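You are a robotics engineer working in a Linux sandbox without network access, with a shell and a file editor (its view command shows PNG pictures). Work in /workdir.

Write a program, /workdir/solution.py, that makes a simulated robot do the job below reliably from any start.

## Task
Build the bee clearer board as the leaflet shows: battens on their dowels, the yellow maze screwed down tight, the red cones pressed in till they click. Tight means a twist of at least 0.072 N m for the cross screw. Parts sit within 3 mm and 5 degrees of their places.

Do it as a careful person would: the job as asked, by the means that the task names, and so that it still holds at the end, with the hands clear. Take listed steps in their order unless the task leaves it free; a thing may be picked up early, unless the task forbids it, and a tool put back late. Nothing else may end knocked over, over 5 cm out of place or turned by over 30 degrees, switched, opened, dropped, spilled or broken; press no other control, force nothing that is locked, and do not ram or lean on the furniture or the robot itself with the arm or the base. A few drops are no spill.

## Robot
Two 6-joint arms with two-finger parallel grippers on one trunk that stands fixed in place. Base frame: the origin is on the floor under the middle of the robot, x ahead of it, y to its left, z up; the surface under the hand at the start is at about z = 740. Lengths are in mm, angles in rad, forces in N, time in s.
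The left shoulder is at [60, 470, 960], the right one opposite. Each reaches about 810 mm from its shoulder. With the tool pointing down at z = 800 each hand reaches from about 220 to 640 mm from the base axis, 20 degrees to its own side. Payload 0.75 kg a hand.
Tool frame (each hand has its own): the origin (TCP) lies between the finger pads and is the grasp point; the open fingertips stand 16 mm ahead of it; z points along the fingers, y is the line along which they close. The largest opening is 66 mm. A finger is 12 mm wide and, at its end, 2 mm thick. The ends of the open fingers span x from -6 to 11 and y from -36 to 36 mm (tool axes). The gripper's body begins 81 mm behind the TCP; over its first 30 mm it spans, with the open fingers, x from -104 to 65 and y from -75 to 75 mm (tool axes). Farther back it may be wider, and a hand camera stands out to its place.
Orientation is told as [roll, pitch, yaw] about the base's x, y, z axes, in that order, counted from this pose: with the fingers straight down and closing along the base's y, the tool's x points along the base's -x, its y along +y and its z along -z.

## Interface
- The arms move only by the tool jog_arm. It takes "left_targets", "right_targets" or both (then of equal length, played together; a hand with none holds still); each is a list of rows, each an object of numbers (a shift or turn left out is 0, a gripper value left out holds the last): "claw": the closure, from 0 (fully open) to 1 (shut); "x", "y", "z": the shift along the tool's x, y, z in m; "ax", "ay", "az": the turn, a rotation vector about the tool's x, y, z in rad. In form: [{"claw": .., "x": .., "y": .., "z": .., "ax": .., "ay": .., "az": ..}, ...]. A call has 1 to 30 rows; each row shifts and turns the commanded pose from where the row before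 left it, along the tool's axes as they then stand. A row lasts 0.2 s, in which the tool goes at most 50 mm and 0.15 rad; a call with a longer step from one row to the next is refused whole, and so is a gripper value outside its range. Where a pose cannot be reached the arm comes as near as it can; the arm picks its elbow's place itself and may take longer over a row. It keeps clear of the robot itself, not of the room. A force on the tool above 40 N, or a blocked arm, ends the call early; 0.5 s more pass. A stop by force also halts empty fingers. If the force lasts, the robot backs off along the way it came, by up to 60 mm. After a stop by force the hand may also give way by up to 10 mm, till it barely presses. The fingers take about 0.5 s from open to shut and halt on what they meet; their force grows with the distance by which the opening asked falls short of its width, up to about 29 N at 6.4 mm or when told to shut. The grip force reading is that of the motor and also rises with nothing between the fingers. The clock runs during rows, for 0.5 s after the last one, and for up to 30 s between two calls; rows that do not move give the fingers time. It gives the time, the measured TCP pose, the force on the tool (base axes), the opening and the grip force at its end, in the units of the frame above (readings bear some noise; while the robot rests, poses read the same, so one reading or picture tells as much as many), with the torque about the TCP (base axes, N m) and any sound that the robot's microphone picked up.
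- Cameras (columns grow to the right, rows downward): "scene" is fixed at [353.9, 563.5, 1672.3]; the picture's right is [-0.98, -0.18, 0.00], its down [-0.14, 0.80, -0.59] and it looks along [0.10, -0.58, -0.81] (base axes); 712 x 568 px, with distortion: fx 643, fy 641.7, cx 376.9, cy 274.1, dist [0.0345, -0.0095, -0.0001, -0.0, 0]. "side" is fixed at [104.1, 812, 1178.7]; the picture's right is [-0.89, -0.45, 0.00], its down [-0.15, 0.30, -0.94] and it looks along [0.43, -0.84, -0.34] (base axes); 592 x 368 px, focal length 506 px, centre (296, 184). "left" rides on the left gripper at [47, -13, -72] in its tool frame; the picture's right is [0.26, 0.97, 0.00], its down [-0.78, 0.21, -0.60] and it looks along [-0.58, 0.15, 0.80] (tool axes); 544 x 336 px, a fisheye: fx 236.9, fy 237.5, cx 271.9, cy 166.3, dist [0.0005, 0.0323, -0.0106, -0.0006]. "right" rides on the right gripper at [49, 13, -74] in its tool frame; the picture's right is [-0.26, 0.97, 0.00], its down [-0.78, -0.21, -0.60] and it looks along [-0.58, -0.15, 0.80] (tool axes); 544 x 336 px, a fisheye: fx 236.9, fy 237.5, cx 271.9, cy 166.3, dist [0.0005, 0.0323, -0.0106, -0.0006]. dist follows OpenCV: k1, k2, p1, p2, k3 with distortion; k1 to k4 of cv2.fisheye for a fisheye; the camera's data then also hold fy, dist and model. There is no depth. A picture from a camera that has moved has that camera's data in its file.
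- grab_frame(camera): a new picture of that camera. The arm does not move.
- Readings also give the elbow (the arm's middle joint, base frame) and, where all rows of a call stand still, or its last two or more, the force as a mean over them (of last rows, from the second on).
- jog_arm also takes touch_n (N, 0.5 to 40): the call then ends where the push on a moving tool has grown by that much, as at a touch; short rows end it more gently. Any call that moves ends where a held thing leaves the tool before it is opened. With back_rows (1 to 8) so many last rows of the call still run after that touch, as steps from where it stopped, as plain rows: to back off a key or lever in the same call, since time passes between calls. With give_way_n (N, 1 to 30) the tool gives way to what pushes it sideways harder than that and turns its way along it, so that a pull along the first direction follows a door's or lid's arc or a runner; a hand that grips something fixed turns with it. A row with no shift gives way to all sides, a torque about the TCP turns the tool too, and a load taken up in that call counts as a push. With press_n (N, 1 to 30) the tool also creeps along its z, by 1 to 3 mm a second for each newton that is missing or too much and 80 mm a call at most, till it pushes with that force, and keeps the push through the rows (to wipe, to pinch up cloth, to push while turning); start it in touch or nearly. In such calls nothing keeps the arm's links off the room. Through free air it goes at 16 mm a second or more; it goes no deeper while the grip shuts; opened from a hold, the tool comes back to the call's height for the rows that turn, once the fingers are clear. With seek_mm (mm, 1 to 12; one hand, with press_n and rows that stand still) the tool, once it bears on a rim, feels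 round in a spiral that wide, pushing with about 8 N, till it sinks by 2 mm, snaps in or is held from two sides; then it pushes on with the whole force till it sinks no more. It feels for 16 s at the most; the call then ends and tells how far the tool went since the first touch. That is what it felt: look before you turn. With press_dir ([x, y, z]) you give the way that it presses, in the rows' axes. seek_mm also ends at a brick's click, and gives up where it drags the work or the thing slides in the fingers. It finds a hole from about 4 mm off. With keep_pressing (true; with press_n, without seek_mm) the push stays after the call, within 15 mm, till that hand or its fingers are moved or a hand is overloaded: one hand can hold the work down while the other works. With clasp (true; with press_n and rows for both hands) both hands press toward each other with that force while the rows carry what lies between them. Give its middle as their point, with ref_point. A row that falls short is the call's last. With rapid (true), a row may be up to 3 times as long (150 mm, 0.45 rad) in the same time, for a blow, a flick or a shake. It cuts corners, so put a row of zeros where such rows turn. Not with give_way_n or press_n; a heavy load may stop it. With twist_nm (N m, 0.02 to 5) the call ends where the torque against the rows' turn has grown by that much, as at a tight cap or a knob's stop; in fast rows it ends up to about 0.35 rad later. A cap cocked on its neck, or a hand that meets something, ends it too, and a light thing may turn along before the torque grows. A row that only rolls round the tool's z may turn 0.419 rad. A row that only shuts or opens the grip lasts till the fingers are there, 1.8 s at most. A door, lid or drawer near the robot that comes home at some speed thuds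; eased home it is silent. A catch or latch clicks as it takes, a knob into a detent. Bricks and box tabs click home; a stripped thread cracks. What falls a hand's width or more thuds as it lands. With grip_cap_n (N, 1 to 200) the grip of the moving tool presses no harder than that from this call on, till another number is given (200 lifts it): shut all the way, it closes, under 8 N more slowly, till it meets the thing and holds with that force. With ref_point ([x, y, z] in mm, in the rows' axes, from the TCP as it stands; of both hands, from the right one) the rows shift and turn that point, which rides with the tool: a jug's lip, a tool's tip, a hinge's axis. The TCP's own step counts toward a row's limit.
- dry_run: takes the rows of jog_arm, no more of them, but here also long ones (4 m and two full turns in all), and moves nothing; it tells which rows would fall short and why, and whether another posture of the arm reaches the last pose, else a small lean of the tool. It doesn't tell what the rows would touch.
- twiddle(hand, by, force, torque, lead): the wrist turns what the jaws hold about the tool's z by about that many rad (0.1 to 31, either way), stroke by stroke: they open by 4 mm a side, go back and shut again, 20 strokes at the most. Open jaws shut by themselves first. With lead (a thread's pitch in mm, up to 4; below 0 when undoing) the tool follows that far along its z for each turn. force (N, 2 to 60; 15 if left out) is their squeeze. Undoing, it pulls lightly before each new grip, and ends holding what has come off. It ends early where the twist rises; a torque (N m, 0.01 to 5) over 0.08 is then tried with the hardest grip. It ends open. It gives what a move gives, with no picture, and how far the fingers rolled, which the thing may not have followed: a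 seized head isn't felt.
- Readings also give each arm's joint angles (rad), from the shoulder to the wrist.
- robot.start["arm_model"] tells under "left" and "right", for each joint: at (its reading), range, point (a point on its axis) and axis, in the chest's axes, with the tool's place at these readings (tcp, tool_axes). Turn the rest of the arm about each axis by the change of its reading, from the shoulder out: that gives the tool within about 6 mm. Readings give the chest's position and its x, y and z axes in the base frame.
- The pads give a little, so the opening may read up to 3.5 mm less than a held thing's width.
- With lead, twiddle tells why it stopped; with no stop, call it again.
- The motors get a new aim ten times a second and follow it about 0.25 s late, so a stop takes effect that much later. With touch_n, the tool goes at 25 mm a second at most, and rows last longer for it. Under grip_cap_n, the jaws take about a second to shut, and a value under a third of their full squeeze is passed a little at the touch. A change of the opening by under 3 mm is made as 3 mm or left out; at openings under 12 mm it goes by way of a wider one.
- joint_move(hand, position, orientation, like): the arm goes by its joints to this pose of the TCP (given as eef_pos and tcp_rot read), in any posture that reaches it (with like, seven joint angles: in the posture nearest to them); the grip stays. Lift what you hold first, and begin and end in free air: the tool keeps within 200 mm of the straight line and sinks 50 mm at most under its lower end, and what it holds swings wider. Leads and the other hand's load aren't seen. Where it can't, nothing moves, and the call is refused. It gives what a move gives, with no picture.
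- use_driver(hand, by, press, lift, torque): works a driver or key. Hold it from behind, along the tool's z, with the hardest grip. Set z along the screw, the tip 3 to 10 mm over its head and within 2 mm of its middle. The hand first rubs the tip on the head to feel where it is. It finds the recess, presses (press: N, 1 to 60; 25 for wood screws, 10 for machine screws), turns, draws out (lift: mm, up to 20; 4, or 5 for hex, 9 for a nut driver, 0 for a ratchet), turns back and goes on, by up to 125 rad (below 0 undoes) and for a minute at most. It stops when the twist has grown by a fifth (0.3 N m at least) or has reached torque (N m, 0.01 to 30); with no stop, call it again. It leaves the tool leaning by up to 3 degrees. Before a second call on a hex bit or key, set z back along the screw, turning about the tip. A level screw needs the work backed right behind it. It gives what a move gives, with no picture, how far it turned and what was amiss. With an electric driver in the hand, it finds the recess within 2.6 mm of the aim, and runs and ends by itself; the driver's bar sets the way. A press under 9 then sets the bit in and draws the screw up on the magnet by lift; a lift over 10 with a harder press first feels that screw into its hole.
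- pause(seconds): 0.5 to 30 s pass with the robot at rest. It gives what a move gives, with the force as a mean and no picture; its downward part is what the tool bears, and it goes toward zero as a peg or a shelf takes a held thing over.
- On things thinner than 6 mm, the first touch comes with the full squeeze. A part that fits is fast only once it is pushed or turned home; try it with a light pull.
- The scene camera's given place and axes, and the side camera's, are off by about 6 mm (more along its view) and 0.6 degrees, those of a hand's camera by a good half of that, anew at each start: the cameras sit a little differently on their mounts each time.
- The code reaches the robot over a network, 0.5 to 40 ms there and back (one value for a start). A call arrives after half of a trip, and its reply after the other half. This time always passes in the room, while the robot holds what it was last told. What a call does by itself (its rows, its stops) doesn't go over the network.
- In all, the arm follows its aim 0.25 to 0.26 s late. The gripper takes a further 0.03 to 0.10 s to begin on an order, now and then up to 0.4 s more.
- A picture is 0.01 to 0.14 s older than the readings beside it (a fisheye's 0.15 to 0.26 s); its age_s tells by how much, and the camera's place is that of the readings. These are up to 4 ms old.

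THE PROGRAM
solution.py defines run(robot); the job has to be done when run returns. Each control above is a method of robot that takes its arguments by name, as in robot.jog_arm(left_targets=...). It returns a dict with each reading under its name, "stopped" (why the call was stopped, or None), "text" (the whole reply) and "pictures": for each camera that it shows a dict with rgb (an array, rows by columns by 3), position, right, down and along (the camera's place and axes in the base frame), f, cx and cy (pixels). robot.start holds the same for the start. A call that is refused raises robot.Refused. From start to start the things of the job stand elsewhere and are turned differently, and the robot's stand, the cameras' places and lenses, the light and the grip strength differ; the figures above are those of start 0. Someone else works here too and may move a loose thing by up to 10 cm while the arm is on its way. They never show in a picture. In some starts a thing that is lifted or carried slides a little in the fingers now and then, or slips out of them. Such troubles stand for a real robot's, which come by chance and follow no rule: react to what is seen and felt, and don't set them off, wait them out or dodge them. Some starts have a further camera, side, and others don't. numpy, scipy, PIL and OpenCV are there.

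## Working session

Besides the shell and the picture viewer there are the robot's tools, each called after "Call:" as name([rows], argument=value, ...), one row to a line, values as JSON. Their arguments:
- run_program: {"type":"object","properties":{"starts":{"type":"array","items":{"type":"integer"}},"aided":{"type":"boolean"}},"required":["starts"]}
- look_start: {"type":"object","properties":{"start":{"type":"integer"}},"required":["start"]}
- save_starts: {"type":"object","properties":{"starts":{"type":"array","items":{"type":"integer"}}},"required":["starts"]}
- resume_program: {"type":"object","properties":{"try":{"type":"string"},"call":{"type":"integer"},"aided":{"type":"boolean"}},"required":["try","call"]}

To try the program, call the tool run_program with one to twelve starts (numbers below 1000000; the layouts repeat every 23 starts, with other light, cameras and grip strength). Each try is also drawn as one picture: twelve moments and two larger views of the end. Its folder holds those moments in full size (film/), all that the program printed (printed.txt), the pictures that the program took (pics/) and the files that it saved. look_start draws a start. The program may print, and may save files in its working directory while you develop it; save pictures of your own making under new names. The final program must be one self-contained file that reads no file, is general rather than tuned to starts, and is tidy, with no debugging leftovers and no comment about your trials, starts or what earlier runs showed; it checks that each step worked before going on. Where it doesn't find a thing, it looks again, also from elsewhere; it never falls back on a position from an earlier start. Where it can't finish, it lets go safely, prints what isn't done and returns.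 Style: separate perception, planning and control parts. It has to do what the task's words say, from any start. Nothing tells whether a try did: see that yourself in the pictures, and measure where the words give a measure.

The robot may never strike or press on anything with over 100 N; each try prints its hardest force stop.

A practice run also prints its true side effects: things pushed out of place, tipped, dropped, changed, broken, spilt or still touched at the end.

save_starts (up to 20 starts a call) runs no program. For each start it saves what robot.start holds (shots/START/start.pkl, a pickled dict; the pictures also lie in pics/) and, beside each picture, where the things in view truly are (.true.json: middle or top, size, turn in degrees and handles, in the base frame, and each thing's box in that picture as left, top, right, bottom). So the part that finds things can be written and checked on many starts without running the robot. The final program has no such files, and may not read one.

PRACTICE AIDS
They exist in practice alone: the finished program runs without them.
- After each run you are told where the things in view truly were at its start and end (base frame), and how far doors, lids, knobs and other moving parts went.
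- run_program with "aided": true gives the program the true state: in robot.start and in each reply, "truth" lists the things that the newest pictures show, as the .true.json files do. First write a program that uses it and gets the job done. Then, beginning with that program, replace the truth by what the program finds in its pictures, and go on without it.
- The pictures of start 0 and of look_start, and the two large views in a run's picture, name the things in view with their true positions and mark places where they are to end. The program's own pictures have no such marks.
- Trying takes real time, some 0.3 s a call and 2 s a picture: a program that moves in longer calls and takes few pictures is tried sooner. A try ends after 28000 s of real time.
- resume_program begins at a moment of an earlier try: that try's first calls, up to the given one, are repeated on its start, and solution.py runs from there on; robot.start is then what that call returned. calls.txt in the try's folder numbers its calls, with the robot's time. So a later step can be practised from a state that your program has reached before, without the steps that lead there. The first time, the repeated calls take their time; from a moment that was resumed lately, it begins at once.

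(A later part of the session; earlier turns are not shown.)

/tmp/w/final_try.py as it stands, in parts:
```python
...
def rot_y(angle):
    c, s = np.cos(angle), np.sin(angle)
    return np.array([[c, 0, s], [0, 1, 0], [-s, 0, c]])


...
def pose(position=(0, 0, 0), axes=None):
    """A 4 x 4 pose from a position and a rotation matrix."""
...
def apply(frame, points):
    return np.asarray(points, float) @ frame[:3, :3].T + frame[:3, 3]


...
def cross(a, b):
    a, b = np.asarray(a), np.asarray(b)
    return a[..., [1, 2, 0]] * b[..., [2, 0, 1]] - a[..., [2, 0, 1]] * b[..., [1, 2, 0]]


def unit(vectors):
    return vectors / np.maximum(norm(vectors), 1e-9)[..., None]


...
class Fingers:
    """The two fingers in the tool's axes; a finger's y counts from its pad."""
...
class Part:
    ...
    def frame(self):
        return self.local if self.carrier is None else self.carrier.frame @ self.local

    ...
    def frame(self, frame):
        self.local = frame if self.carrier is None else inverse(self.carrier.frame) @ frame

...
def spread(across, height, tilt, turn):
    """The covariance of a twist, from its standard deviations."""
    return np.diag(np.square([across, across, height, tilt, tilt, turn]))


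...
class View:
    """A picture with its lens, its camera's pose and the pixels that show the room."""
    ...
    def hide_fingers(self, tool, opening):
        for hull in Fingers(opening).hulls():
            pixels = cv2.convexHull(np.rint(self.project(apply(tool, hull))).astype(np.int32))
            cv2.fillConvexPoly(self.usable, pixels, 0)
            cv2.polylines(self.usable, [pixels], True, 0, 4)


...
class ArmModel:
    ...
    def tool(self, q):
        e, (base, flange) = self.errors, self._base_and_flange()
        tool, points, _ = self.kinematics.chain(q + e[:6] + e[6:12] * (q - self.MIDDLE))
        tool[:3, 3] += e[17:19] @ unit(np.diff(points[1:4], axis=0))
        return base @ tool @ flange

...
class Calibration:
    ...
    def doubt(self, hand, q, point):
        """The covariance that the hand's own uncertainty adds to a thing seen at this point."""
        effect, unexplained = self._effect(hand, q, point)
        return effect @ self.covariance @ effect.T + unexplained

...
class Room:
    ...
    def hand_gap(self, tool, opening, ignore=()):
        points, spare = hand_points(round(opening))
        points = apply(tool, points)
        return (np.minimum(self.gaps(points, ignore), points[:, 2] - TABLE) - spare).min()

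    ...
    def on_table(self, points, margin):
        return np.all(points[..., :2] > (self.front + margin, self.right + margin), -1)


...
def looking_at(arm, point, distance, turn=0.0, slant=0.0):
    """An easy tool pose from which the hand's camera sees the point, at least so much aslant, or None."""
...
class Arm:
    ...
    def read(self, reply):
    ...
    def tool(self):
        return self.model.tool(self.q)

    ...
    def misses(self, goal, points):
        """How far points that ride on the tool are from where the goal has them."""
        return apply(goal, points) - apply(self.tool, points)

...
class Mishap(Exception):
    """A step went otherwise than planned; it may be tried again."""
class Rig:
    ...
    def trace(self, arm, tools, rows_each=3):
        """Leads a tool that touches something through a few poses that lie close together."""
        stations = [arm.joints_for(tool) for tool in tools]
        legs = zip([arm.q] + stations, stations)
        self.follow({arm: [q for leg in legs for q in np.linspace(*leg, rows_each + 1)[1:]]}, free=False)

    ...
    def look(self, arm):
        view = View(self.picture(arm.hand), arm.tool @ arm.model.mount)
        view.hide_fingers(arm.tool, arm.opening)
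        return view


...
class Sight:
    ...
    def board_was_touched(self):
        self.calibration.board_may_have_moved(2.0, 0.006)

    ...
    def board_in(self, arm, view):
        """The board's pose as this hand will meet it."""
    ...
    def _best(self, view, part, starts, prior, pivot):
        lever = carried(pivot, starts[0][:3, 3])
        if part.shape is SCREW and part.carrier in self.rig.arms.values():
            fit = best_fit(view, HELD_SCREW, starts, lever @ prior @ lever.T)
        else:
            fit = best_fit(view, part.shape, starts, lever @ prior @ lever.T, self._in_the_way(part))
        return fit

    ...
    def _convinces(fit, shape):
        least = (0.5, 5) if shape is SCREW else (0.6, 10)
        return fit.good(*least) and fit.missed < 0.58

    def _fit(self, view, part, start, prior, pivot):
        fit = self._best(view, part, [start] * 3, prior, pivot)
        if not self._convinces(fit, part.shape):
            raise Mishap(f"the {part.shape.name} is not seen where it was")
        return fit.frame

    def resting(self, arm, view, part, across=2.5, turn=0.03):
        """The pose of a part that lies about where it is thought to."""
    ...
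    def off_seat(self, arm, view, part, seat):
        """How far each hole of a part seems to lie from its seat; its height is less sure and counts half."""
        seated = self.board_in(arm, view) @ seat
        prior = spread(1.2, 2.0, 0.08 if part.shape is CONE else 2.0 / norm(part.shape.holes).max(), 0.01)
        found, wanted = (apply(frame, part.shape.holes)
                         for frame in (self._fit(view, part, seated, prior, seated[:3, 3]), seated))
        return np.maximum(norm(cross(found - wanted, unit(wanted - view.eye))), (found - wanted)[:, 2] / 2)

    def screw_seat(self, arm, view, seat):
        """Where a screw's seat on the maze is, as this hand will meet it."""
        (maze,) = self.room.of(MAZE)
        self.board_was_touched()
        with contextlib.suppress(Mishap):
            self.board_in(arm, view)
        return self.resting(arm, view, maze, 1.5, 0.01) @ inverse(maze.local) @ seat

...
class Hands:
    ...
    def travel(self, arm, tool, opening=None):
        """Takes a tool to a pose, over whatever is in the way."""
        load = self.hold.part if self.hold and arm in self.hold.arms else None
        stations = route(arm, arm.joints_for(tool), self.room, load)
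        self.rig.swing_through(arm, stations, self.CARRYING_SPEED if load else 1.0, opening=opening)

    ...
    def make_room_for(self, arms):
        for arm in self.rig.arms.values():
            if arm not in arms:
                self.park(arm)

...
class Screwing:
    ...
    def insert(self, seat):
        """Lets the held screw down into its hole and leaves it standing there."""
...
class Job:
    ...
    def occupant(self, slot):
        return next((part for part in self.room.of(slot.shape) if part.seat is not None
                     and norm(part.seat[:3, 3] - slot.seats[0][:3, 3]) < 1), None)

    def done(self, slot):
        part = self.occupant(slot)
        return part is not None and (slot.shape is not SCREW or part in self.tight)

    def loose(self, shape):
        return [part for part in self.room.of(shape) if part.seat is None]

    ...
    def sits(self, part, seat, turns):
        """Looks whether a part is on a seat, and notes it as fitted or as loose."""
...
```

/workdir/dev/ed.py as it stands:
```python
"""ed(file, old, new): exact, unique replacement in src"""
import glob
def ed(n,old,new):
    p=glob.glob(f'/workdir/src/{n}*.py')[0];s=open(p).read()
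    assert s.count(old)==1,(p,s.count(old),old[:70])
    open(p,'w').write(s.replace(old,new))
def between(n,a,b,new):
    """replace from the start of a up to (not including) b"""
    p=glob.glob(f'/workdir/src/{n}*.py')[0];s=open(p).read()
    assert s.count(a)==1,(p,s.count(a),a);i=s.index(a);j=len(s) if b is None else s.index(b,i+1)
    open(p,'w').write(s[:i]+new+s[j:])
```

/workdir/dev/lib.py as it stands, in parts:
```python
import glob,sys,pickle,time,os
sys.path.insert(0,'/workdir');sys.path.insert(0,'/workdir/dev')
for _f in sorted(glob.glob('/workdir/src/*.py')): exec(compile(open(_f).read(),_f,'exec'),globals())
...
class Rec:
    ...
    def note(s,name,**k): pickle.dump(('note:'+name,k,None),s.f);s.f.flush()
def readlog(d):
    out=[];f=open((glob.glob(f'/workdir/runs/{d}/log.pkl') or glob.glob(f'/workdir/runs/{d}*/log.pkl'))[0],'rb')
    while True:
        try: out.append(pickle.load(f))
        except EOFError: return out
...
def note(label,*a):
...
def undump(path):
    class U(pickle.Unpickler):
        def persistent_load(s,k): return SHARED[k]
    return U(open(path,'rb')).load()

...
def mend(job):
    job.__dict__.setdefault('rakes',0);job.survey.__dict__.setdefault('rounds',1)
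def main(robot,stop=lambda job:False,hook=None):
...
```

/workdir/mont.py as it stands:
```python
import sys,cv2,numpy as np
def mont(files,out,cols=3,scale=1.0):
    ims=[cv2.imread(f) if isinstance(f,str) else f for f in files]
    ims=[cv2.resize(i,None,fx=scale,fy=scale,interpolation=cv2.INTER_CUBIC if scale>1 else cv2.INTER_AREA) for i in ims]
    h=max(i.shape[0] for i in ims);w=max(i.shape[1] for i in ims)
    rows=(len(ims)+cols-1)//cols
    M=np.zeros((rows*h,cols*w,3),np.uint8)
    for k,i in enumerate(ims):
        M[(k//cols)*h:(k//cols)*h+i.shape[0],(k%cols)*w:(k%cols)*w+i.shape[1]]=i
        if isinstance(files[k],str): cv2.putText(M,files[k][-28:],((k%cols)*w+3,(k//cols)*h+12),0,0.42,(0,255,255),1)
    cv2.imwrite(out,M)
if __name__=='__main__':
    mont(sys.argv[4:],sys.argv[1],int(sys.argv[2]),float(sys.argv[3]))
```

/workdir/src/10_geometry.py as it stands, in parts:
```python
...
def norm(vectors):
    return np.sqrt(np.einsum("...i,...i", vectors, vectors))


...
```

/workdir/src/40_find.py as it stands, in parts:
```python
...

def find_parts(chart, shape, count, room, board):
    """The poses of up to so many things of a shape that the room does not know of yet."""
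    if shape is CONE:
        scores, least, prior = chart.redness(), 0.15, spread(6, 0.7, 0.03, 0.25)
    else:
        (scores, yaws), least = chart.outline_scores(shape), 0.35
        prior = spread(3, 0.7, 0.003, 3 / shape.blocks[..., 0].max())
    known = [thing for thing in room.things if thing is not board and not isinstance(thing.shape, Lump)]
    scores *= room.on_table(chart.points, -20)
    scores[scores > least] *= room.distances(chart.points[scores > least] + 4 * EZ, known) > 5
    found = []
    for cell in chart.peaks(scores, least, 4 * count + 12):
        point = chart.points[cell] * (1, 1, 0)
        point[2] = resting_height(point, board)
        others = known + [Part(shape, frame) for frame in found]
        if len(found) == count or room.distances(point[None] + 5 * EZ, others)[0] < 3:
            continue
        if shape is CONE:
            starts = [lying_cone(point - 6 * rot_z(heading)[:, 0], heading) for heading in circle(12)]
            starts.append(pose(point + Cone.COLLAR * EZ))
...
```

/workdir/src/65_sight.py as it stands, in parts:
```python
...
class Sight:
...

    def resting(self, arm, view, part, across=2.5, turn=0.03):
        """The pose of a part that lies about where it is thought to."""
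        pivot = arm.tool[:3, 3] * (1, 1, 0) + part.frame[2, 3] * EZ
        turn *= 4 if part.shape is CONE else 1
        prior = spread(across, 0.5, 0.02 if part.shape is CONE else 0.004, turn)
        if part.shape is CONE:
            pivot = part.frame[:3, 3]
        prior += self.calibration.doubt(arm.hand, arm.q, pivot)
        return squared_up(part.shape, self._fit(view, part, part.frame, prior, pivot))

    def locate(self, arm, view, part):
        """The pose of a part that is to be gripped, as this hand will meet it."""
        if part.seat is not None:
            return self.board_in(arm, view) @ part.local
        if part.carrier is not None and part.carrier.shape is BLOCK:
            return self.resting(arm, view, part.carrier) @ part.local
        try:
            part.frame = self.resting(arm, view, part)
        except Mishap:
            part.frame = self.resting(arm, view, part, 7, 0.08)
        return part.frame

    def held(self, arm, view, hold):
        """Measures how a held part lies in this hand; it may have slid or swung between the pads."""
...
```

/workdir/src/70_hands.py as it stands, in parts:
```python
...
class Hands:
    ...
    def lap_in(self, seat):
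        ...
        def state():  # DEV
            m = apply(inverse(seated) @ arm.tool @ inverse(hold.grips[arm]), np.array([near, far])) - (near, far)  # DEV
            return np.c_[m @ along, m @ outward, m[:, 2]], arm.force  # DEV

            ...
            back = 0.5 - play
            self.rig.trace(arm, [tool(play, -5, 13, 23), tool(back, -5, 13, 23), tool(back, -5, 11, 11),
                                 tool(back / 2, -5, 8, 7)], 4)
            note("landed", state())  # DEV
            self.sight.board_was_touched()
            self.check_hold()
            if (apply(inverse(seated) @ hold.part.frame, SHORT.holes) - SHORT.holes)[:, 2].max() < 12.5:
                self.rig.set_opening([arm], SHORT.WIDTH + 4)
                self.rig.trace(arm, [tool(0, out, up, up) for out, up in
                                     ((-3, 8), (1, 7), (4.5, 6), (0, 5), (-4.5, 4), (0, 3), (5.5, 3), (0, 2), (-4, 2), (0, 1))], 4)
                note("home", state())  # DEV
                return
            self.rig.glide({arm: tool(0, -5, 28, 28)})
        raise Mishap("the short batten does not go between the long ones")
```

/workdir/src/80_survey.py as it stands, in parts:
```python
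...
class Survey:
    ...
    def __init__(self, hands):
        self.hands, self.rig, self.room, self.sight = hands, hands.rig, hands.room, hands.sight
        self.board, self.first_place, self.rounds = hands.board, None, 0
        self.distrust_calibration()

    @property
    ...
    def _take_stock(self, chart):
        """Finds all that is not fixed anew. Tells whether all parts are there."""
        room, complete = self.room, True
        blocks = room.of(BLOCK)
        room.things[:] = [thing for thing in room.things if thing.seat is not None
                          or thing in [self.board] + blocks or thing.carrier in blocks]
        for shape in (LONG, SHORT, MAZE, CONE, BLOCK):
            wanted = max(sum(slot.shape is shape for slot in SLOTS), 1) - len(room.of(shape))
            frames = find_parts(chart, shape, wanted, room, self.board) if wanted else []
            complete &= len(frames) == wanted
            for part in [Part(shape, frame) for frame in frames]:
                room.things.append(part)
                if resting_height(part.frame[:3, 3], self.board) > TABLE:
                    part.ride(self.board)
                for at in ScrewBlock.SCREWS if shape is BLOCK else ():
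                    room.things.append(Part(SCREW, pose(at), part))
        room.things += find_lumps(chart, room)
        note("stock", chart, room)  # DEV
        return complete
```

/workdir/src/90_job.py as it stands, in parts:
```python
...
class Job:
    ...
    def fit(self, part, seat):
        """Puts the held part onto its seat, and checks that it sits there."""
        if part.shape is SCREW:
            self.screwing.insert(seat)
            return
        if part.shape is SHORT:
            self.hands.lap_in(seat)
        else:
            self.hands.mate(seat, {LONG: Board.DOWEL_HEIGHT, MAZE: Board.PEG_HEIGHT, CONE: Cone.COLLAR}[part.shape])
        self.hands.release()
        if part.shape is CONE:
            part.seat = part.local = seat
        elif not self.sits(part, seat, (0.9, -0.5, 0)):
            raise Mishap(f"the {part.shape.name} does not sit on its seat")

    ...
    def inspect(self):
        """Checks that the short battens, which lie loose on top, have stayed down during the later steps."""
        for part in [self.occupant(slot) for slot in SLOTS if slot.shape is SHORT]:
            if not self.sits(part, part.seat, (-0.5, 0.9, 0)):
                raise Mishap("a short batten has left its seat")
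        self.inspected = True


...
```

```bash
cd /workdir; cat src/30_fit.py
```

```text
# ======================================================================================
# Perception: fitting shapes to pictures
# ======================================================================================

def spread(across, height, tilt, turn):
    """The covariance of a twist, from its standard deviations."""
    return np.diag(np.square([across, across, height, tilt, tilt, turn]))


def carried(origin, point):
    """The matrix that retells a twist about origin as a twist about point."""
    matrix = np.eye(6)
    matrix[:3, 3:] = cross(np.eye(3), point - origin).T
    return matrix


class View:
    """A picture with its lens, its camera's pose and the pixels that show the room."""

    IMAGE_CIRCLE = 1.1

    def __init__(self, picture, camera):
        self.rgb = picture["rgb"].astype(np.float32)
        self.lens, self.camera = Lens(picture), camera
        self.usable = np.zeros(self.rgb.shape[:2], np.uint8)
        self.usable[3:-3, 3:-3] = 1
        if self.lens.fisheye:
            rows, columns = np.indices(self.usable.shape)
            radius = np.hypot(columns - self.lens.centre[0], rows - self.lens.centre[1])
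            self.usable[radius > self.IMAGE_CIRCLE * self.lens.focal[0]] = 0

    @property
    def eye(self):
        return self.camera[:3, 3]

    def project(self, points):
        return self.lens.project((points - self.eye) @ self.camera[:3, :3])

    def sees(self, points):
        pixels = np.rint(self.project(points)).astype(int)
        columns, rows = np.moveaxis(np.clip(pixels, 0, self.lens.size - 1), -1, 0)
        return (self.usable[rows, columns] > 0) & ((points - self.eye) @ self.camera[:3, 2] > 5)

    def sample(self, pixels):
        pixels = pixels.astype(np.float32)
        return cv2.remap(self.rgb, pixels[..., 0], pixels[..., 1], cv2.INTER_LINEAR,
                         borderMode=cv2.BORDER_REPLICATE)

    def hide_fingers(self, tool, opening):
        for hull in Fingers(opening).hulls():
            pixels = cv2.convexHull(np.rint(self.project(apply(tool, hull))).astype(np.int32))
            cv2.fillConvexPoly(self.usable, pixels, 0)
            cv2.polylines(self.usable, [pixels], True, 0, 4)


class Fit:
    """A shape's pose in one view, its covariance, and how much of the shape was found.

    The support is the share of the expected edges that were found. Of the edges that fix a level
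    direction, weakest is the least share that was found and missed the greatest that was not.
    """

    def __init__(self, frame, covariance, search=None, on_edge=None):
        self.frame, self.covariance = frame, covariance
        self.found, self.support, self.weakest, self.missed = 0.0, 0.0, 0.0, 1.0
        if search is not None:
            self.found = search.worth[on_edge].sum()
            self.support = self.found / max(search.worth.sum(), 1)
            shares = np.linalg.inv(search.hold() + 0.5 * np.eye(2))
            self.weakest = np.linalg.eigvals(shares @ search.hold(on_edge)).real.min()
            self.missed = np.linalg.eigvals(shares @ search.hold(~on_edge)).real.max()

    def good(self, support=0.65, found=30):
        return self.support >= support and self.found >= found


class EdgeSearch:
    """The tone's drops across each visible edge of a shape, within a reach in pixels."""

    LEAST_DROP, EDGE_NOISE = 9.0, 0.55

    def __init__(self, view, shape, frame, others):
        edges = moved_edges(frame, shape.edges(apply(inverse(frame), view.eye)))
        points = edges[:, 0]
        keep = view.sees(points)
        keep[keep] = ~hidden(view.eye, points[keep], others)
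        edges, points = edges[keep], points[keep]
        pixels = view.project(points)
        along = (view.project(points + 0.1 * edges[:, 1]) - pixels) / 0.1
        normals = unit(along)[:, ::-1] * (1, -1)
        outward = np.sum(normals * (view.project(points + 0.3 * edges[:, 2]) - pixels), 1)
        normals *= np.sign(outward)[:, None]
        gradient = np.stack([np.sum(normals * (view.project(points + 0.1 * axis) - pixels), 1) / 0.1
                             for axis in np.eye(3)], 1)
        self.view, self.pixels, self.normals, self.tones = view, pixels, normals, edges[:, 3]
        self.jacobian = np.hstack([gradient, cross(points - frame[:3, 3], gradient)])
        # Samples that crowd into the same pixels must not count as independent.
        self.worth = np.minimum(norm(along) / 4, 1.5)

    def hold(self, chosen=slice(None)):
        """How firmly the chosen edges fix the shape in the two level directions."""
        level = unit(self.jacobian[chosen, :2])
        return level.T * self.worth[chosen] @ level

    def uncertainty(self, covariance):
        """How far, in pixels, most edges may lie from where they are expected."""
        variances = np.sum(self.jacobian @ covariance * self.jacobian, 1)
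        return np.sqrt(np.percentile(variances, 85))

    def scan(self, reach):
        steps = np.arange(-reach - 1, reach + 1.01, 0.5)
        across = self.pixels[:, None] + steps[:, None] * self.normals[:, None]
        sideways = self.normals[:, None, ::-1] * (1, -1)
        colours = sum(self.view.sample(across + side * sideways) for side in (-0.8, 0, 0.8)) / 3
        tone = np.einsum("nsc,nc->ns", colours, self.tones)
        self.drops = np.maximum(tone[:, :-4] + tone[:, 1:-3] - tone[:, 3:-1] - tone[:, 4:], 0) / 2
        self.steps = steps[2:-2]

    def best_guess(self, mean, covariance, blur, rng):
        """The twist that lays most edges on drops, by drawing and narrowing."""
        scores = ndimage.gaussian_filter1d(np.tanh(self.drops / 40), 2 * blur, axis=1)
        scores *= self.worth[:, None]
        scores[:, [0, -1]] = 0
        rows = np.arange(0, len(scores), 1 + len(scores) // 150)
        floor = 1e-4 * covariance
        for _ in range(4):
            twists = rng.multivariate_normal(mean, covariance, 700, check_valid="ignore")
            index = np.rint((twists @ self.jacobian[rows].T - self.steps[0]) * 2).astype(int)
            total = scores[rows, np.clip(index, 0, len(self.steps) - 1)].sum(1)
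            best = twists[np.argsort(-total)[:25]]
            mean, covariance = best.mean(0), 1.3 * np.cov(best.T) + floor
        return mean

    def match(self, twist, slack):
        """For each edge the offset of the likeliest drop, and its weight."""
        drops, expected = self.drops, self.jacobian @ twist
        peaks = (drops >= np.roll(drops, 1, 1)) & (drops >= np.roll(drops, -1, 1))
        nearness = np.exp(-0.125 * ((self.steps - expected[:, None]) / slack) ** 2)
        index = np.clip((drops * peaks * nearness).argmax(1), 1, len(self.steps) - 2)
        before, peak, after = (drops[np.arange(len(index)), index + k] for k in (-1, 0, 1))
        bend = np.minimum(before - 2 * peak + after, -1e-6)
        offsets = self.steps[index] + 0.5 * np.clip(0.5 * (before - after) / bend, -1, 1)
        weights = (peak > self.LEAST_DROP) / (1 + ((offsets - expected) / slack) ** 2) ** 2
        return offsets, weights * self.worth


def fit_shape(view, shape, start, prior, others=(), seed=0):
    """Moves a shape from its start pose, within the prior covariance, onto the view's edges."""
    rng, information = np.random.default_rng(seed), np.linalg.inv(prior)
    frame, doubt, reach, rounds_at_finest = start, prior, None, 0
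    while rounds_at_finest < 2:
        search = EdgeSearch(view, shape, frame, others)
        if len(search.pixels) < 6:
            return Fit(start, prior)
        reach = min(2.5 * search.uncertainty(prior), 40) if reach is None else reach / 2.2
        reach = max(np.ceil(reach), 3)
        rounds_at_finest += reach == 3
        search.scan(reach)
        so_far, twist = twist_between(start, frame), np.zeros(6)
        if reach > 4:
            twist = search.best_guess(twist, doubt, reach / 8, rng)
        for slack in (reach / 6 + 0.5, reach / 12 + 0.6, 0.8, 0.8):
            offsets, weights = search.match(twist, slack)
            weighted = search.jacobian.T * weights / search.EDGE_NOISE ** 2
            covariance = np.linalg.inv(information + weighted @ search.jacobian)
            twist = covariance @ (weighted @ offsets - information @ so_far)
        frame, doubt = nudged(frame, twist), doubt / 5 + covariance
    offsets, weights = search.match(twist, 1.0)
    on_edge = weights > 0.25 * search.worth
    fit = Fit(frame, covariance, search, on_edge)
    fit.search, fit.on_edge, fit.offsets = search, on_edge, offsets - search.jacobian @ twist  # DEV
    return fit


def best_fit(view, shape, starts, prior, others=()):
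    """The best of the fits from several start poses."""
    fits = []
    for seed, start in enumerate(starts):
        fits.append(fit_shape(view, shape, start, prior, others, seed))
        if fits[-1].good(0.9, 20) and fits[-1].missed < 0.4:
            break
    return max(fits, key=lambda fit: fit.support ** 2 * np.sqrt(fit.found))
```

```bash
cd /workdir; python - <<'E'
import sys;sys.path.insert(0,'/workdir/dev')
from ed import *
ed('40','''def find_parts(chart, shape, count, room, board):
    """The poses of up to so many things of a shape that the room does not know of yet."""
''','''def find_parts(chart, shape, count, room, board, last_places):
    """The poses of up to so many things of a shape that the room does not know of yet.

    Round the places where such things were last, a fainter outline is worth a closer look.
    """
''')
ed('40','''    scores *= room.on_table(chart.points, -20)
''','''    scores *= room.on_table(chart.points, -20)
    for place in last_places:
        scores[norm(chart.points[..., :2] - place[:2]) < 25] *= 1.6
''')
ed('80','''        blocks = room.of(BLOCK)
''','''        blocks = room.of(BLOCK)
        self.places += [(thing.shape, thing.frame[:3, 3]) for thing in room.things if thing.seat is None]
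''')
ed('80','''            frames = find_parts(chart, shape, wanted, room, self.board) if wanted else []
            complete &= len(frames) == wanted
''','''            places = [place for own, place in self.places if own is shape]
            frames = find_parts(chart, shape, wanted, room, self.board, places) if wanted else []
            complete &= len(frames) == wanted
''')
ed('80','''        note("stock", chart, room)  # DEV
''','''        note("stock", chart, room)  # DEV
        self.places = [] if complete else self.places
''')
ed('80','''        self.board, self.first_place, self.rounds = hands.board, None, 0
''','''        self.board, self.first_place, self.rounds = hands.board, None, 0
        self.places = []                    # of loose things, till they are found again
''')
ed('40','''    for place in last_places:
        scores[norm(chart.points[..., :2] - place[:2]) < 25] *= 1.6
''','''    scores[sum(norm(chart.points[..., :2] - place[:2]) < 25 for place in last_places) > 0] *= 1.6
''')
ed('65','''    def resting(self, arm, view, part, across=2.5, turn=0.03):
        """The pose of a part that lies about where it is thought to."""
''','''    def resting(self, arm, view, part, across=2.5, turn=0.03, askew=False):
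        """The pose of a part that lies about where it is thought to; askew, it may be propped up on something."""
''')
ed('65','''        prior += self.calibration.doubt(arm.hand, arm.q, pivot)
''','''        prior += self.calibration.doubt(arm.hand, arm.q, pivot) + askew * spread(0, 4, 0.05, 0)
''')
ed('65','''        try:
            part.frame = self.resting(arm, view, part)
        except Mishap:
            part.frame = self.resting(arm, view, part, 7, 0.08)
        return part.frame
''','''        for across, turn, askew in ((2.5, 0.03, False), (7, 0.08, False), (5, 0.05, True)):
            with contextlib.suppress(Mishap):
                part.frame = self.resting(arm, view, part, across, turn, askew)
                return part.frame
        raise Mishap(f"the {part.shape.name} is not seen where it was")
''')
ed('70','''                self.rig.trace(arm, [tool(0, out, up, up) for out, up in
                                     ((-3, 8), (1, 7), (4.5, 6), (0, 5), (-4.5, 4), (0, 3), (5.5, 3), (0, 2), (-4, 2), (0, 1))], 4)
                note("home", state())  # DEV
                return
''','''                for out, up in ((4.5, 6), (-4, 4), (5, 3), (-3.5, 2), (0, 2)):
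                    self.rig.trace(arm, [tool(0, out, up, up)], 8)
                    short = arm.misses(tool(0, out, up, up), [Fingers.PAD])[0] @ seated[:3, :3] @ outward
                    if short * out > 4:
                        self.rig.trace(arm, [tool(0, out + np.clip(short, -2, 2), up, up)], 4)
                    note("wiggle", out, short, state())  # DEV
                note("home", state())  # DEV
                return
''')
E
grep -n "def mend" -A2 dev/lib.py; sed -i "s/job.survey.__dict__.setdefault('rounds',1)/job.survey.__dict__.setdefault('rounds',1);job.survey.__dict__.setdefault('places',[]);job.survey.__dict__.setdefault('mounted',list(job.arms))/" dev/lib.py; python -c "
import numpy as np
s=np.ones((3,3));s[sum(x for x in [])>0]*=2;print(s)"; grep -n "^def norm" -A3 src/10_geometry.py; grep -h "WORK left short" runs/067_start134/log.txt runs/067_start137/log.txt runs/061_start87/log.txt
```

```text
82:def mend(job):
83-    job.__dict__.setdefault('rakes',0);job.survey.__dict__.setdefault('rounds',1)
84-def main(robot,stop=lambda job:False,hook=None):
[[1. 1. 1.]
 [1. 1. 1.]
 [1. 1. 1.]]
87:def norm(vectors):
88-    return np.sqrt(np.einsum("...i,...i", vectors, vectors))
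89-
90-
[148] WORK left short batten (562.2 175.0 740.6)
[226] WORK left short batten (700.5 251.4 740.3)
[303] WORK left short batten (396.4 123.7 749.5)
[154] WORK left short batten (709.7 204.2 738.9)
[208] WORK left short batten (396.4 136.6 748.7)
[273] WORK left short batten (391.3 142.1 751.0)
[373] WORK left short batten (656.4 331.6 739.2)
[163] WORK left short batten (584.0 314.0 740.0)
```

```bash
cd /workdir; cat > solution.py <<'E'
import sys
sys.path.insert(0,'/workdir/dev')
import lib
def run(robot): lib.main(robot,stop=lambda job:job.mishaps>6 or all(job.done(s) for s in lib.SLOTS[:4]))
E
```

```text
(no output)
```

Call:
resume_program(try="runs/067_start137", call=233)

```text
start 137: the program ran to its end; ended at 575 s after 80 calls; force stops 0; side effects: none; picture: runs/068_start137/film.png
truly, at the start (base frame, mm): clearer board middle [571.0, -150.0, 753.0], turned -89.0 degrees; long batten middle [360.0, -132.0, 749.0], turned -91.0 degrees; short batten middle [653.0, 334.0, 749.0], turned -167.0 degrees; long batten middle [416.0, -82.0, 749.0], turned -93.0 degrees; short batten middle [704.0, 208.0, 749.0], turned -22.0 degrees; escape maze middle [537.0, -474.0, 745.0], turned 9.0 degrees; escape cone middle [360.0, 281.0, 752.0], turned 153.0 degrees; escape cone middle [455.0, 251.0, 752.0], turned 107.0 degrees; escape cone middle [432.0, -588.0, 752.0], turned 143.0 degrees; escape cone middle [346.0, -512.0, 752.0], turned 168.0 degrees; stubby screwdriver middle [601.0, -549.0, 756.0], turned 0.0 degrees; leaflet middle [848.0, -201.0, 873.0], turned -96.0 degrees
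truly, at the end (base frame, mm): clearer board middle [394.0, -104.0, 753.0], turned -90.0 degrees; long batten middle [490.0, -103.0, 758.0], turned -90.0 degrees; short batten middle [396.0, -353.0, 758.0], turned 0.0 degrees; long batten middle [299.0, -104.0, 758.0], turned -90.0 degrees; short batten middle [383.0, 146.0, 771.0], turned 0.0 degrees; escape maze middle [537.0, -474.0, 745.0], turned 9.0 degrees; escape cone middle [360.0, 281.0, 752.0], turned 153.0 degrees; escape cone middle [455.0, 251.0, 752.0], turned 107.0 degrees; escape cone middle [432.0, -588.0, 752.0], turned 143.0 degrees; escape cone middle [346.0, -512.0, 752.0], turned 168.0 degrees; cross screw middle [667.0, -458.0, 754.0], turned -90.0 degrees; cross screw middle [667.0, -502.0, 754.0], turned -90.0 degrees; scrap tray middle [545.0, 450.0, 751.0], turned -90.0 degrees; roof board middle [505.0, 685.0, 845.0], turned -30.0 degrees; stubby screwdriver middle [601.0, -549.0, 756.0], turned 0.0 degrees; nest board middle [505.0, 685.0, 829.0], turned -30.0 degrees
stopped
```

```bash
cd /workdir; grep -v "travel\|board #\|find [^s]\|find screw" runs/068_start137/log.txt | cut -c1-170 | head -60; sed -n '/def sits/,/def inspect/p' src/90_job.py
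```

```text
[233] CK t=416 cpu=1 wall=0
[260] find short batten 0.82 (662.0 335.0) 0.93
[260] find short batten 0.55 (395.0 143.0) 0.77
[260] stock #15 296.00 -613.00 board (397.3 -104.6) long  (302.3 -105.2) long  (492.3 -103.9) screw (667.8 -483.3) screw (667.9 -461.3) screw (667.8 -505.3) short (657.4 
[266] short batten #21 0.63 60 w0.52 (-0.6 0.5 1.0 -6.3 3.5 8.1)
[266] sits short batten (1.0 1.1)
[267] CK t=487 cpu=26 wall=97
[267] WORK right short batten (657.4 333.1 739.0)
[267] shift short batten left 4.19 (368.0 -55.0 749.0) 0.00
[269] short batten #22 1.00 96 w0.95 (-3.0 -2.8 0.9 0.6 0.5 -0.2)
[272] reached (0.2 -0.5 0.4 -0.4 -0.9 2.5)
[273] shut 18.90 24.90
[277] short batten #23 0.90 56 w0.54 (-0.2 -0.5 0.4 -8.4 0.2 -4.4)
[279] put (0.7 0.7 1.2 2.6 -2.7 2.9)
[281] CK t=516 cpu=29 wall=130
[281] WORK right short batten (368.0 -55.0 749.0)
[281] fit right 0.31 0.00
[284] short batten #24 1.00 121 w0.95 (1.1 0.1 -0.6 0.4 -2.2 5.8)
[289] reached (-0.5 0.1 0.4 1.8 1.7 -1.9)
[290] shut 18.90 25.00
[293] short batten #25 1.00 60 w0.00 (0.0 -0.2 1.0 13.3 -7.0 -3.0)
[297] over (2.8 -3.9 22.7 2.6 -4.7 31.7) (-0.1 0.1 -1.4)
[298] landed (-1.0 -6.1 8.0 -1.0 -5.5 7.8) (-4.4 -1.1 1.5)
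[301] wiggle 4.50 1.75 (1.8 3.4 6.0 1.8 2.4 7.6) (4.3 4.1 -2.2)
[303] wiggle -4 -1.78 (0.8 -3.0 4.9 0.8 -1.7 5.0) (-3.6 -4.1 1.6)
[305] wiggle 5 1.98 (1.6 3.7 4.0 1.6 2.4 6.2) (0.5 2.6 1.9)
[307] wiggle -3.50 -1.39 (0.5 -2.5 2.7 0.5 -2.2 3.0) (-4.5 -4.6 2.1)
[308] wiggle 0 1.28 (1.0 -1.3 1.8 1.0 -1.3 3.1) (2.8 1.2 -1.4)
[308] home (1.0 -1.3 1.8 1.0 -1.3 3.1) (2.8 1.2 -1.4)
[312] short batten #28 0.98 135 w0.88 (0.0 -0.0 0.3 -29.8 4.3 0.2)
[312] sits short batten (0.4 0.3)
[313] CK t=575 cpu=31 wall=209
[313] END t=575 cpu=31 wall=209
    def sits(self, part, seat, turns):
        """Looks whether a part is on a seat, and notes it as fitted or as loose."""
        holes, found = apply(self.board.frame @ seat, part.shape.holes), part.frame
        part.carrier, part.seat, part.local = self.board, seat, seat
        for point in holes if part.shape is LONG else [holes.mean(0)]:
            if not any(self._seems_to_sit(part, point, turn) for turn in turns):
                part.seat, part.frame = None, found
                return False
        return True

    def _seems_to_sit(self, part, point, turn):
        arm = min(self.arms, key=lambda arm: norm(arm.shoulder - point))
        tool = looking_at(arm, point, 175, turn * np.sign(arm.shoulder[1]), deg(24))
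        if tool is None:
            return False
        self.hands.make_room_for([arm])
        self.hands.travel(arm, tool, Fingers.WIDEST)
        try:
            misses = self.sight.off_seat(arm, self.rig.look(arm), part, part.seat)
        except Mishap:
            return False
        near = norm(apply(part.frame, part.shape.holes) - point) < 130
        note("sits", part.shape.name, misses[near])  # DEV
        return misses[near].max() < 2.0

    def recognise_seated(self):
        """Counts battens and the maze as fitted where they are found on their seats."""
        for slot in SLOTS:
            for part, seat in itertools.product(self.loose(slot.shape), slot.seats):
                points = [np.sort(apply(frame, slot.shape.holes), 0) for frame in (part.frame, self.board.frame @ seat)]
                if (slot.shape in (LONG, SHORT, MAZE) and self.occupant(slot) is None
                        and np.abs(points[0] - points[1])[:, :2].max() < 10):
                    self.sits(part, seat, (0.9, -0.5, 0))

    def inspect(self):
```

```bash
cd /workdir; python - <<'E'
import glob,re,collections
import numpy as np
S=collections.defaultdict(list)
for f in sorted(glob.glob('runs/06[1-8]_*/log.txt')):
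    L=open(f).read().split('\n');seq=[]
    for i,l in enumerate(L):
        if '] sits' in l:
            m=re.search(r'\] (\w+ ?\w*) #\d+ ([\d.]+) (\d+) w([\d.]+)',L[i-1]);v=max(map(float,re.search(r'\(([^)]*)\)',l)[1].split()))
            S[m[1]].append((float(m[2]),v))
            if v>1.4 or float(m[2])<0.75: print(f.split('/')[1],L[i-1][:90],'->',v)
for k,v in S.items():
    v=np.array(v);print(k,len(v),np.percentile(v[:,0],[1,5,20,50]),np.percentile(v[:,1],[50,80,95]))
E
```

```text
061_start80 [766] short batten #177 0.70 53 w0.68 (-0.1 -0.0 -0.0 -2.6 2.6 0.9) -> 0.3
061_start87 [222] short batten #72 0.98 140 w0.91 (0.5 1.6 5.5 -19.7 -29.6 12.0) -> 6.4
061_start87 [224] short batten #74 0.83 88 w0.80 (0.3 1.6 3.4 19.4 -54.7 13.0) -> 7.0
061_start87 [226] short batten #76 0.92 79 w0.90 (1.6 1.9 3.0 31.1 -50.7 15.9) -> 7.4
061_start87 [283] short batten #109 0.98 140 w0.93 (0.6 1.6 5.5 -18.8 -30.1 11.9) -> 6.6
061_start87 [285] short batten #111 0.82 88 w0.79 (0.5 1.7 3.9 25.5 -49.3 18.2) -> 7.5
061_start87 [287] short batten #113 0.91 77 w0.89 (1.5 1.8 3.1 27.9 -50.2 17.0) -> 7.4
061_start87 [289] short batten #115 0.97 139 w0.88 (0.4 1.6 5.9 -22.0 -26.6 11.1) -> 6.5
061_start87 [291] short batten #117 0.84 88 w0.81 (0.4 1.6 3.8 23.5 -50.3 17.0) -> 7.3
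061_start87 [293] short batten #119 0.89 76 w0.88 (1.5 1.8 3.1 28.5 -50.1 16.4) -> 7.4
061_start91 [795] short batten #197 0.71 51 w0.68 (-0.0 0.3 0.6 -1.5 5.3 -3.5) -> 0.4
063_start81 [761] short batten #165 0.67 47 w0.64 (-0.1 -0.1 -0.2 -0.3 0.7 1.8) -> 0.2
063_start85 [836] short batten #196 0.80 64 w0.77 (-1.3 -0.2 2.3 4.4 48.2 12.5) -> 4.8
064_start100 [840] short batten #178 0.72 51 w0.63 (-0.2 0.0 0.1 -1.4 -2.0 2.0) -> 0.2
064_start113 [765] short batten #175 0.74 61 w0.64 (0.1 -0.0 -0.1 -2.3 -4.9 3.4) -> 0.4
064_start96 [763] short batten #174 0.73 53 w0.71 (-0.2 0.2 0.3 4.4 3.2 -2.3) -> 0.4
066_start118 [839] short batten #200 0.69 50 w0.67 (-0.0 0.2 0.5 -1.7 0.9 -4.0) -> 0.4
066_start128 [1008] short batten #224 0.73 51 w0.69 (0.0 0.0 0.2 -2.9 2.0 -1.3) -> 0.2
067_start122 [802] short batten #174 0.73 51 w0.68 (-0.1 0.3 0.5 -0.4 4.7 -3.3) -> 0.5
067_start127 [872] short batten #213 0.71 51 w0.67 (0.2 0.1 0.2 0.9 4.1 -1.7) -> 0.3
067_start134 [167] short batten #68 0.95 115 w0.94 (0.8 -0.7 2.7 -18.0 30.6 11.7) -> 2.8
067_start134 [1017] short batten #280 0.73 53 w0.70 (0.4 0.1 0.1 -0.5 5.7 -2.2) -> 0.3
067_start134 [1020] short batten #282 0.74 60 w0.57 (-0.7 -0.4 1.0 -0.8 -0.1 -1.1) -> 0.9
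067_start137 [177] short batten #71 0.89 92 w0.74 (-1.5 -7.4 1.9 -17.4 -57.7 -54.8) -> 14.4
067_start137 [179] short batten #73 0.90 113 w0.88 (0.4 -6.2 3.2 -21.8 -59.2 -52.8) -> 13.5
067_start137 [227] short batten #92 1.00 118 w0.94 (-0.8 -0.5 4.8 -62.5 47.4 0.8) -> 4.7
068_start137 [266] short batten #21 0.63 60 w0.52 (-0.6 0.5 1.0 -6.3 3.5 8.1) -> 1.1
long batten 174 [0.92 0.93 0.94 0.98] [0.2 0.4 0.6]
short batten 179 [0.6856 0.73   0.86   0.95  ] [0.4  0.64 6.51]
maze 41 [0.9  0.91 0.94 0.96] [0.4 0.5 0.6]
```

```bash
cd /workdir; python - <<'E'
import sys;sys.path.insert(0,'/workdir/dev')
from ed import *
between('65','    def off_seat(self','    def screw_seat(','''    def off_seat(self, arm, view, part, seat):
        """How far each hole of a part seems to lie from its seat; its height is less sure and counts half."""
        seated = self.board_in(arm, view) @ seat
        prior = spread(1.2, 2.0, 2.0 / norm(part.shape.holes).max(), 0.01)
        fit = self._best(view, part, [seated] * 3, prior, seated[:3, 3])
        if fit.support < 0.9 or not self._convinces(fit, part.shape):
            half = norm(part.shape.holes).max()
            perched = [seated @ pose((along, 0, up), rot_y(tip / half))
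                       for up, tip in ((4.5, 4.5), (4.5, -4.5), (9, 0), (13, 4.5), (13, -4.5)) for along in (0, -9, 9)]
            other = self._best(view, part, perched, 3 * prior, seated[:3, 3])
            if other.support > max(fit.support + 0.1, 0.8) and other.found > fit.found:
                fit = other
        if not self._convinces(fit, part.shape):
            raise Mishap(f"the {part.shape.name} is not seen on its seat")
        found, wanted = (apply(frame, part.shape.holes) for frame in (fit.frame, seated))
        return np.maximum(norm(cross(found - wanted, unit(wanted - view.eye))), (found - wanted)[:, 2] / 2)

''')
E
cat > dev/os.py.txt <<'E'
E
rm dev/os.py.txt
cat > dev/seat.py <<'E'
"""seat.py RUN..: off_seat again on the logged views of short battens"""
from lib import *
import lib,re
cv2.setNumThreads(1)
def go(run):
    T=open(f'/workdir/runs/{run}/log.txt').read().split('\n');L=[e for e in readlog(run) if not e[0].startswith('note')]
    first=int(T[0][1:].split(']')[0]) if L[0][2]['time_s']>0 else 0
    cks=sorted(int(os.path.basename(p)[:-3]) for p in glob.glob(f'/workdir/runs/{run}/ck/*.ck'));out=[];look=False
    for i,l in enumerate(T):
        if re.search(r'\] short batten #',l) and '] board #' in T[i-1] and not any(' over ' in x for x in T[i:i+6]):
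            n=int(l[1:].split(']')[0]);ck=next((c for c in cks if c>=n),None)
            if ck is None or L[n-first][0]!='grab_frame': continue
            job=undump(f'/workdir/runs/{run}/ck/{ck}.ck')[0];hand=L[n-first][1]['camera'];arm=job.rig.arms[hand]
            arm.read(L[n-first-1][2]);view=View(L[n-first][2]['pictures'][hand],arm.tool@arm.model.mount);view.hide_fingers(arm.tool,arm.opening)
            slot=min([s for s in SLOTS if s.shape is SHORT],key=lambda s:norm((job.board.frame@s.seats[0])[:3,3]-arm.tool[:3,3]))
            part=job.occupant(slot)
            if part is None:
                part=min(job.loose(SHORT),key=lambda p:norm(p.frame[:3,3]-arm.tool[:3,3]));part.carrier,part.seat,part.local=job.board,slot.seats[0],slot.seats[0]
            fits=[];lib.note=lambda l,*a:fits.append(a[1]) if l=='short batten' else None
            job.sight.board_was_touched()
            try: r='%.1f'%job.sight.off_seat(arm,view,part,part.seat).max()
            except Mishap as m: r='None'
            out.append(f"{n}:{r}["+' '.join('%.2f/%d'%(f.support,f.found) for f in fits)+']')
    print(run,*out,flush=True)
for r in sys.argv[1:]: go(r)
E
python dev/seat.py 067_start137 068_start137 067_start134 061_start87 063_start85 $(cd runs; ls -d 067_start1{22,27,35,36,38,39,40} 066_start1{17,18,28} 064_start{96,100,113})
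```

```text
067_start137 177:14.4[0.89/92 0.90/90] 179:13.3[0.90/113 0.91/112] 227:4.7[1.00/118] 229:None[0.76/92 0.84/110] 231:12.1[0.64/61 0.81/112]
068_start137 266:11.6[0.63/60 0.82/111] 312:0.3[0.98/135]
067_start134 167:None[] 321:0.3[1.00/124] 399:0.5[0.98/138] 1017:10.7[0.73/53 0.85/104] 1020:0.8[0.71/60 0.71/97]
061_start87 183:1.2[0.98/132] 222:6.4[0.98/140] 224:6.1[0.79/88 0.87/86] 226:7.1[0.92/79] 283:6.6[0.98/140] 285:7.3[0.78/87 0.88/86] 287:7.1[0.91/75] 289:6.5[0.97/138] 291:7.1[0.80/88 0.86/89] 293:7.1[0.89/74 0.90/76] 317:1.2[0.99/135] 897:1.4[0.93/65] 900:0.2[0.94/70]
063_start85 167:3.3[1.00/119] 207:0.3[1.00/139] 836:4.8[0.80/65 0.85/87] 838:2.9[1.00/124] 841:0.2[0.96/71]
064_start100 187:0.5[0.95/128] 230:1.4[0.99/137] 840:0.2[0.72/51 0.76/104] 843:1.0[0.87/62 0.71/99]
064_start113 174:0.6[0.99/134] 207:0.7[0.99/133] 765:0.4[0.74/61 0.79/115] 768:0.1[0.77/55 0.78/57]
064_start96 192:0.2[1.00/117] 227:0.4[0.99/136] 763:0.4[0.88/53 0.85/105] 766:0.3[0.89/69 0.89/69]
066_start117 214:1.2[0.99/135] 253:1.1[1.00/136] 816:0.9[0.86/60 0.80/109] 819:0.1[0.84/64 0.84/64]
066_start118 191:0.2[1.00/121] 226:0.5[0.98/141] 839:13.2[0.75/50 0.85/104] 842:0.8[0.92/70]
066_start128 215:0.2[1.00/115] 252:0.2[0.99/136] 1008:0.1[0.84/49 0.84/101] 1011:0.6[0.92/67]
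067_start122 178:0.2[1.00/116] 218:0.3[0.97/127] 802:11.4[0.73/51 0.90/106] 805:0.4[0.80/71 0.81/71]
067_start127 189:0.3[1.00/127] 263:0.6[0.97/136] 872:8.9[0.73/51 0.85/101] 875:0.6[0.93/68]
067_start135 240:0.6[0.97/134] 280:1.1[0.99/135] 918:0.1[0.91/66] 921:0.1[0.93/68]
067_start136 191:0.4[0.99/133] 235:1.0[0.99/137] 797:0.3[0.90/63 0.82/112] 800:0.4[0.77/67 0.76/67]
067_start138 168:0.4[1.00/117] 205:0.4[0.98/136] 818:7.7[0.75/56 0.88/110] 821:0.8[0.90/70]
067_start139 198:0.3[1.00/122] 234:0.4[1.00/135] 844:0.3[0.93/54] 847:0.3[0.95/69]
067_start140 199:0.9[0.98/129] 236:1.2[0.99/135] 986:0.4[0.93/65] 989:0.5[0.95/62]
```

```bash
cd /workdir; f() { ls runs/$1/v/$(printf %03d $2)*.jpg | head -1; }; python mont.py v/a.png 3 1.0 $(f 067_start122 174) $(f 067_start122 176) $(f 067_start137 92) $(f 067_start137 94) $(f 067_start137 96) $(f 068_start137 21)
```

```text
(no output)
```

View /workdir/v/a.png

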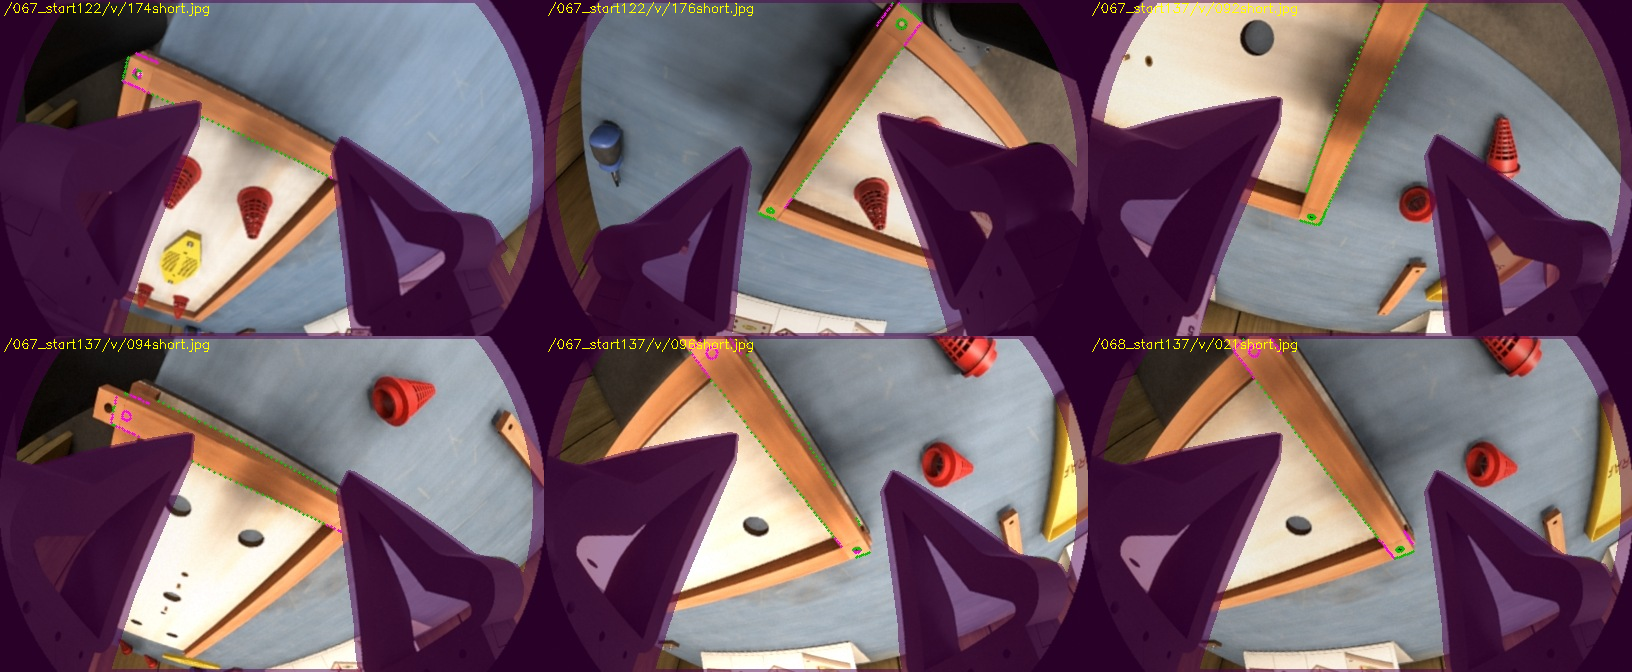

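```bash
cd /workdir; python - <<'E'
import sys;sys.path.insert(0,'/workdir/dev')
from ed import *
between('65','    def off_seat(self','    def screw_seat(','''    def off_seat(self, arm, view, part, seat):
        """How far each hole of a part seems to lie from its seat; its height is less sure and counts half."""
        seated = self.board_in(arm, view) @ seat
        prior = spread(1.2, 2.0, 2.0 / norm(part.shape.holes).max(), 0.01)
        found, wanted = (apply(frame, part.shape.holes)
                         for frame in (self._fit(view, part, seated, prior, seated[:3, 3]), seated))
        return np.maximum(norm(cross(found - wanted, unit(wanted - view.eye))), (found - wanted)[:, 2] / 2)

''')
between('90','    def sits(self','    def recognise_seated','''    def sits(self, part, seat):
        """Looks whether a part is on a seat, and notes it as fitted or as loose.

        A view hides a shift along its line of sight, so a short batten is seen both along and across.
        """
        holes, found = apply(self.board.frame @ seat, part.shape.holes), part.frame
        part.carrier, part.seat, part.local = self.board, seat, seat
        looks = [(point, (0.9, -0.5, 0)) for point in (holes if part.shape is LONG else [holes.mean(0)])]
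        if part.shape is SHORT:
            looks.append((0.85 * holes[holes[:, 0].argmin()] + 0.15 * holes[holes[:, 0].argmax()], (-0.5, -0.9, -0.2)))
        for point, turns in looks:
            misses = (self._miss_of_seat(part, point, turn) for turn in turns)
            if next((miss for miss in misses if miss is not None), np.inf) > 2.0:
                part.seat, part.frame = None, found
                return False
        return True

    def _miss_of_seat(self, part, point, turn):
        """How far a part lies off its seat near a point, or None if this view does not tell."""
        arm = min(self.arms, key=lambda arm: norm(arm.shoulder - point))
        tool = looking_at(arm, point, 175, turn * np.sign(arm.shoulder[1]), deg(24))
        if tool is None or self.room.hand_gap(tool, Fingers.WIDEST) < 5:
            return None
        self.hands.make_room_for([arm])
        self.hands.travel(arm, tool, Fingers.WIDEST)
        try:
            misses = self.sight.off_seat(arm, self.rig.look(arm), part, part.seat)
        except Mishap:
            return None
        near = norm(apply(part.frame, part.shape.holes) - point) < 130
        note("sits", part.shape.name, misses[near])  # DEV
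        return misses[near].max()

''')
ed('90','elif not self.sits(part, seat, (0.9, -0.5, 0)):','elif not self.sits(part, seat):')
ed('90','                    self.sits(part, seat, (0.9, -0.5, 0))','                    self.sits(part, seat)')
ed('90','if not self.sits(part, part.seat, (-0.5, 0.9, 0)):','if not self.sits(part, part.seat):')
E
f() { ls runs/$1/v/$(printf %03d $2)*.jpg | head -1; }; python mont.py v/a.png 3 1.0 $(f 067_start137 88) $(f 067_start137 89) $(f 068_start137 25) $(f 067_start134 135) $(f 067_start134 136) $(f 067_start134 137)
```

```text
(no output)
```

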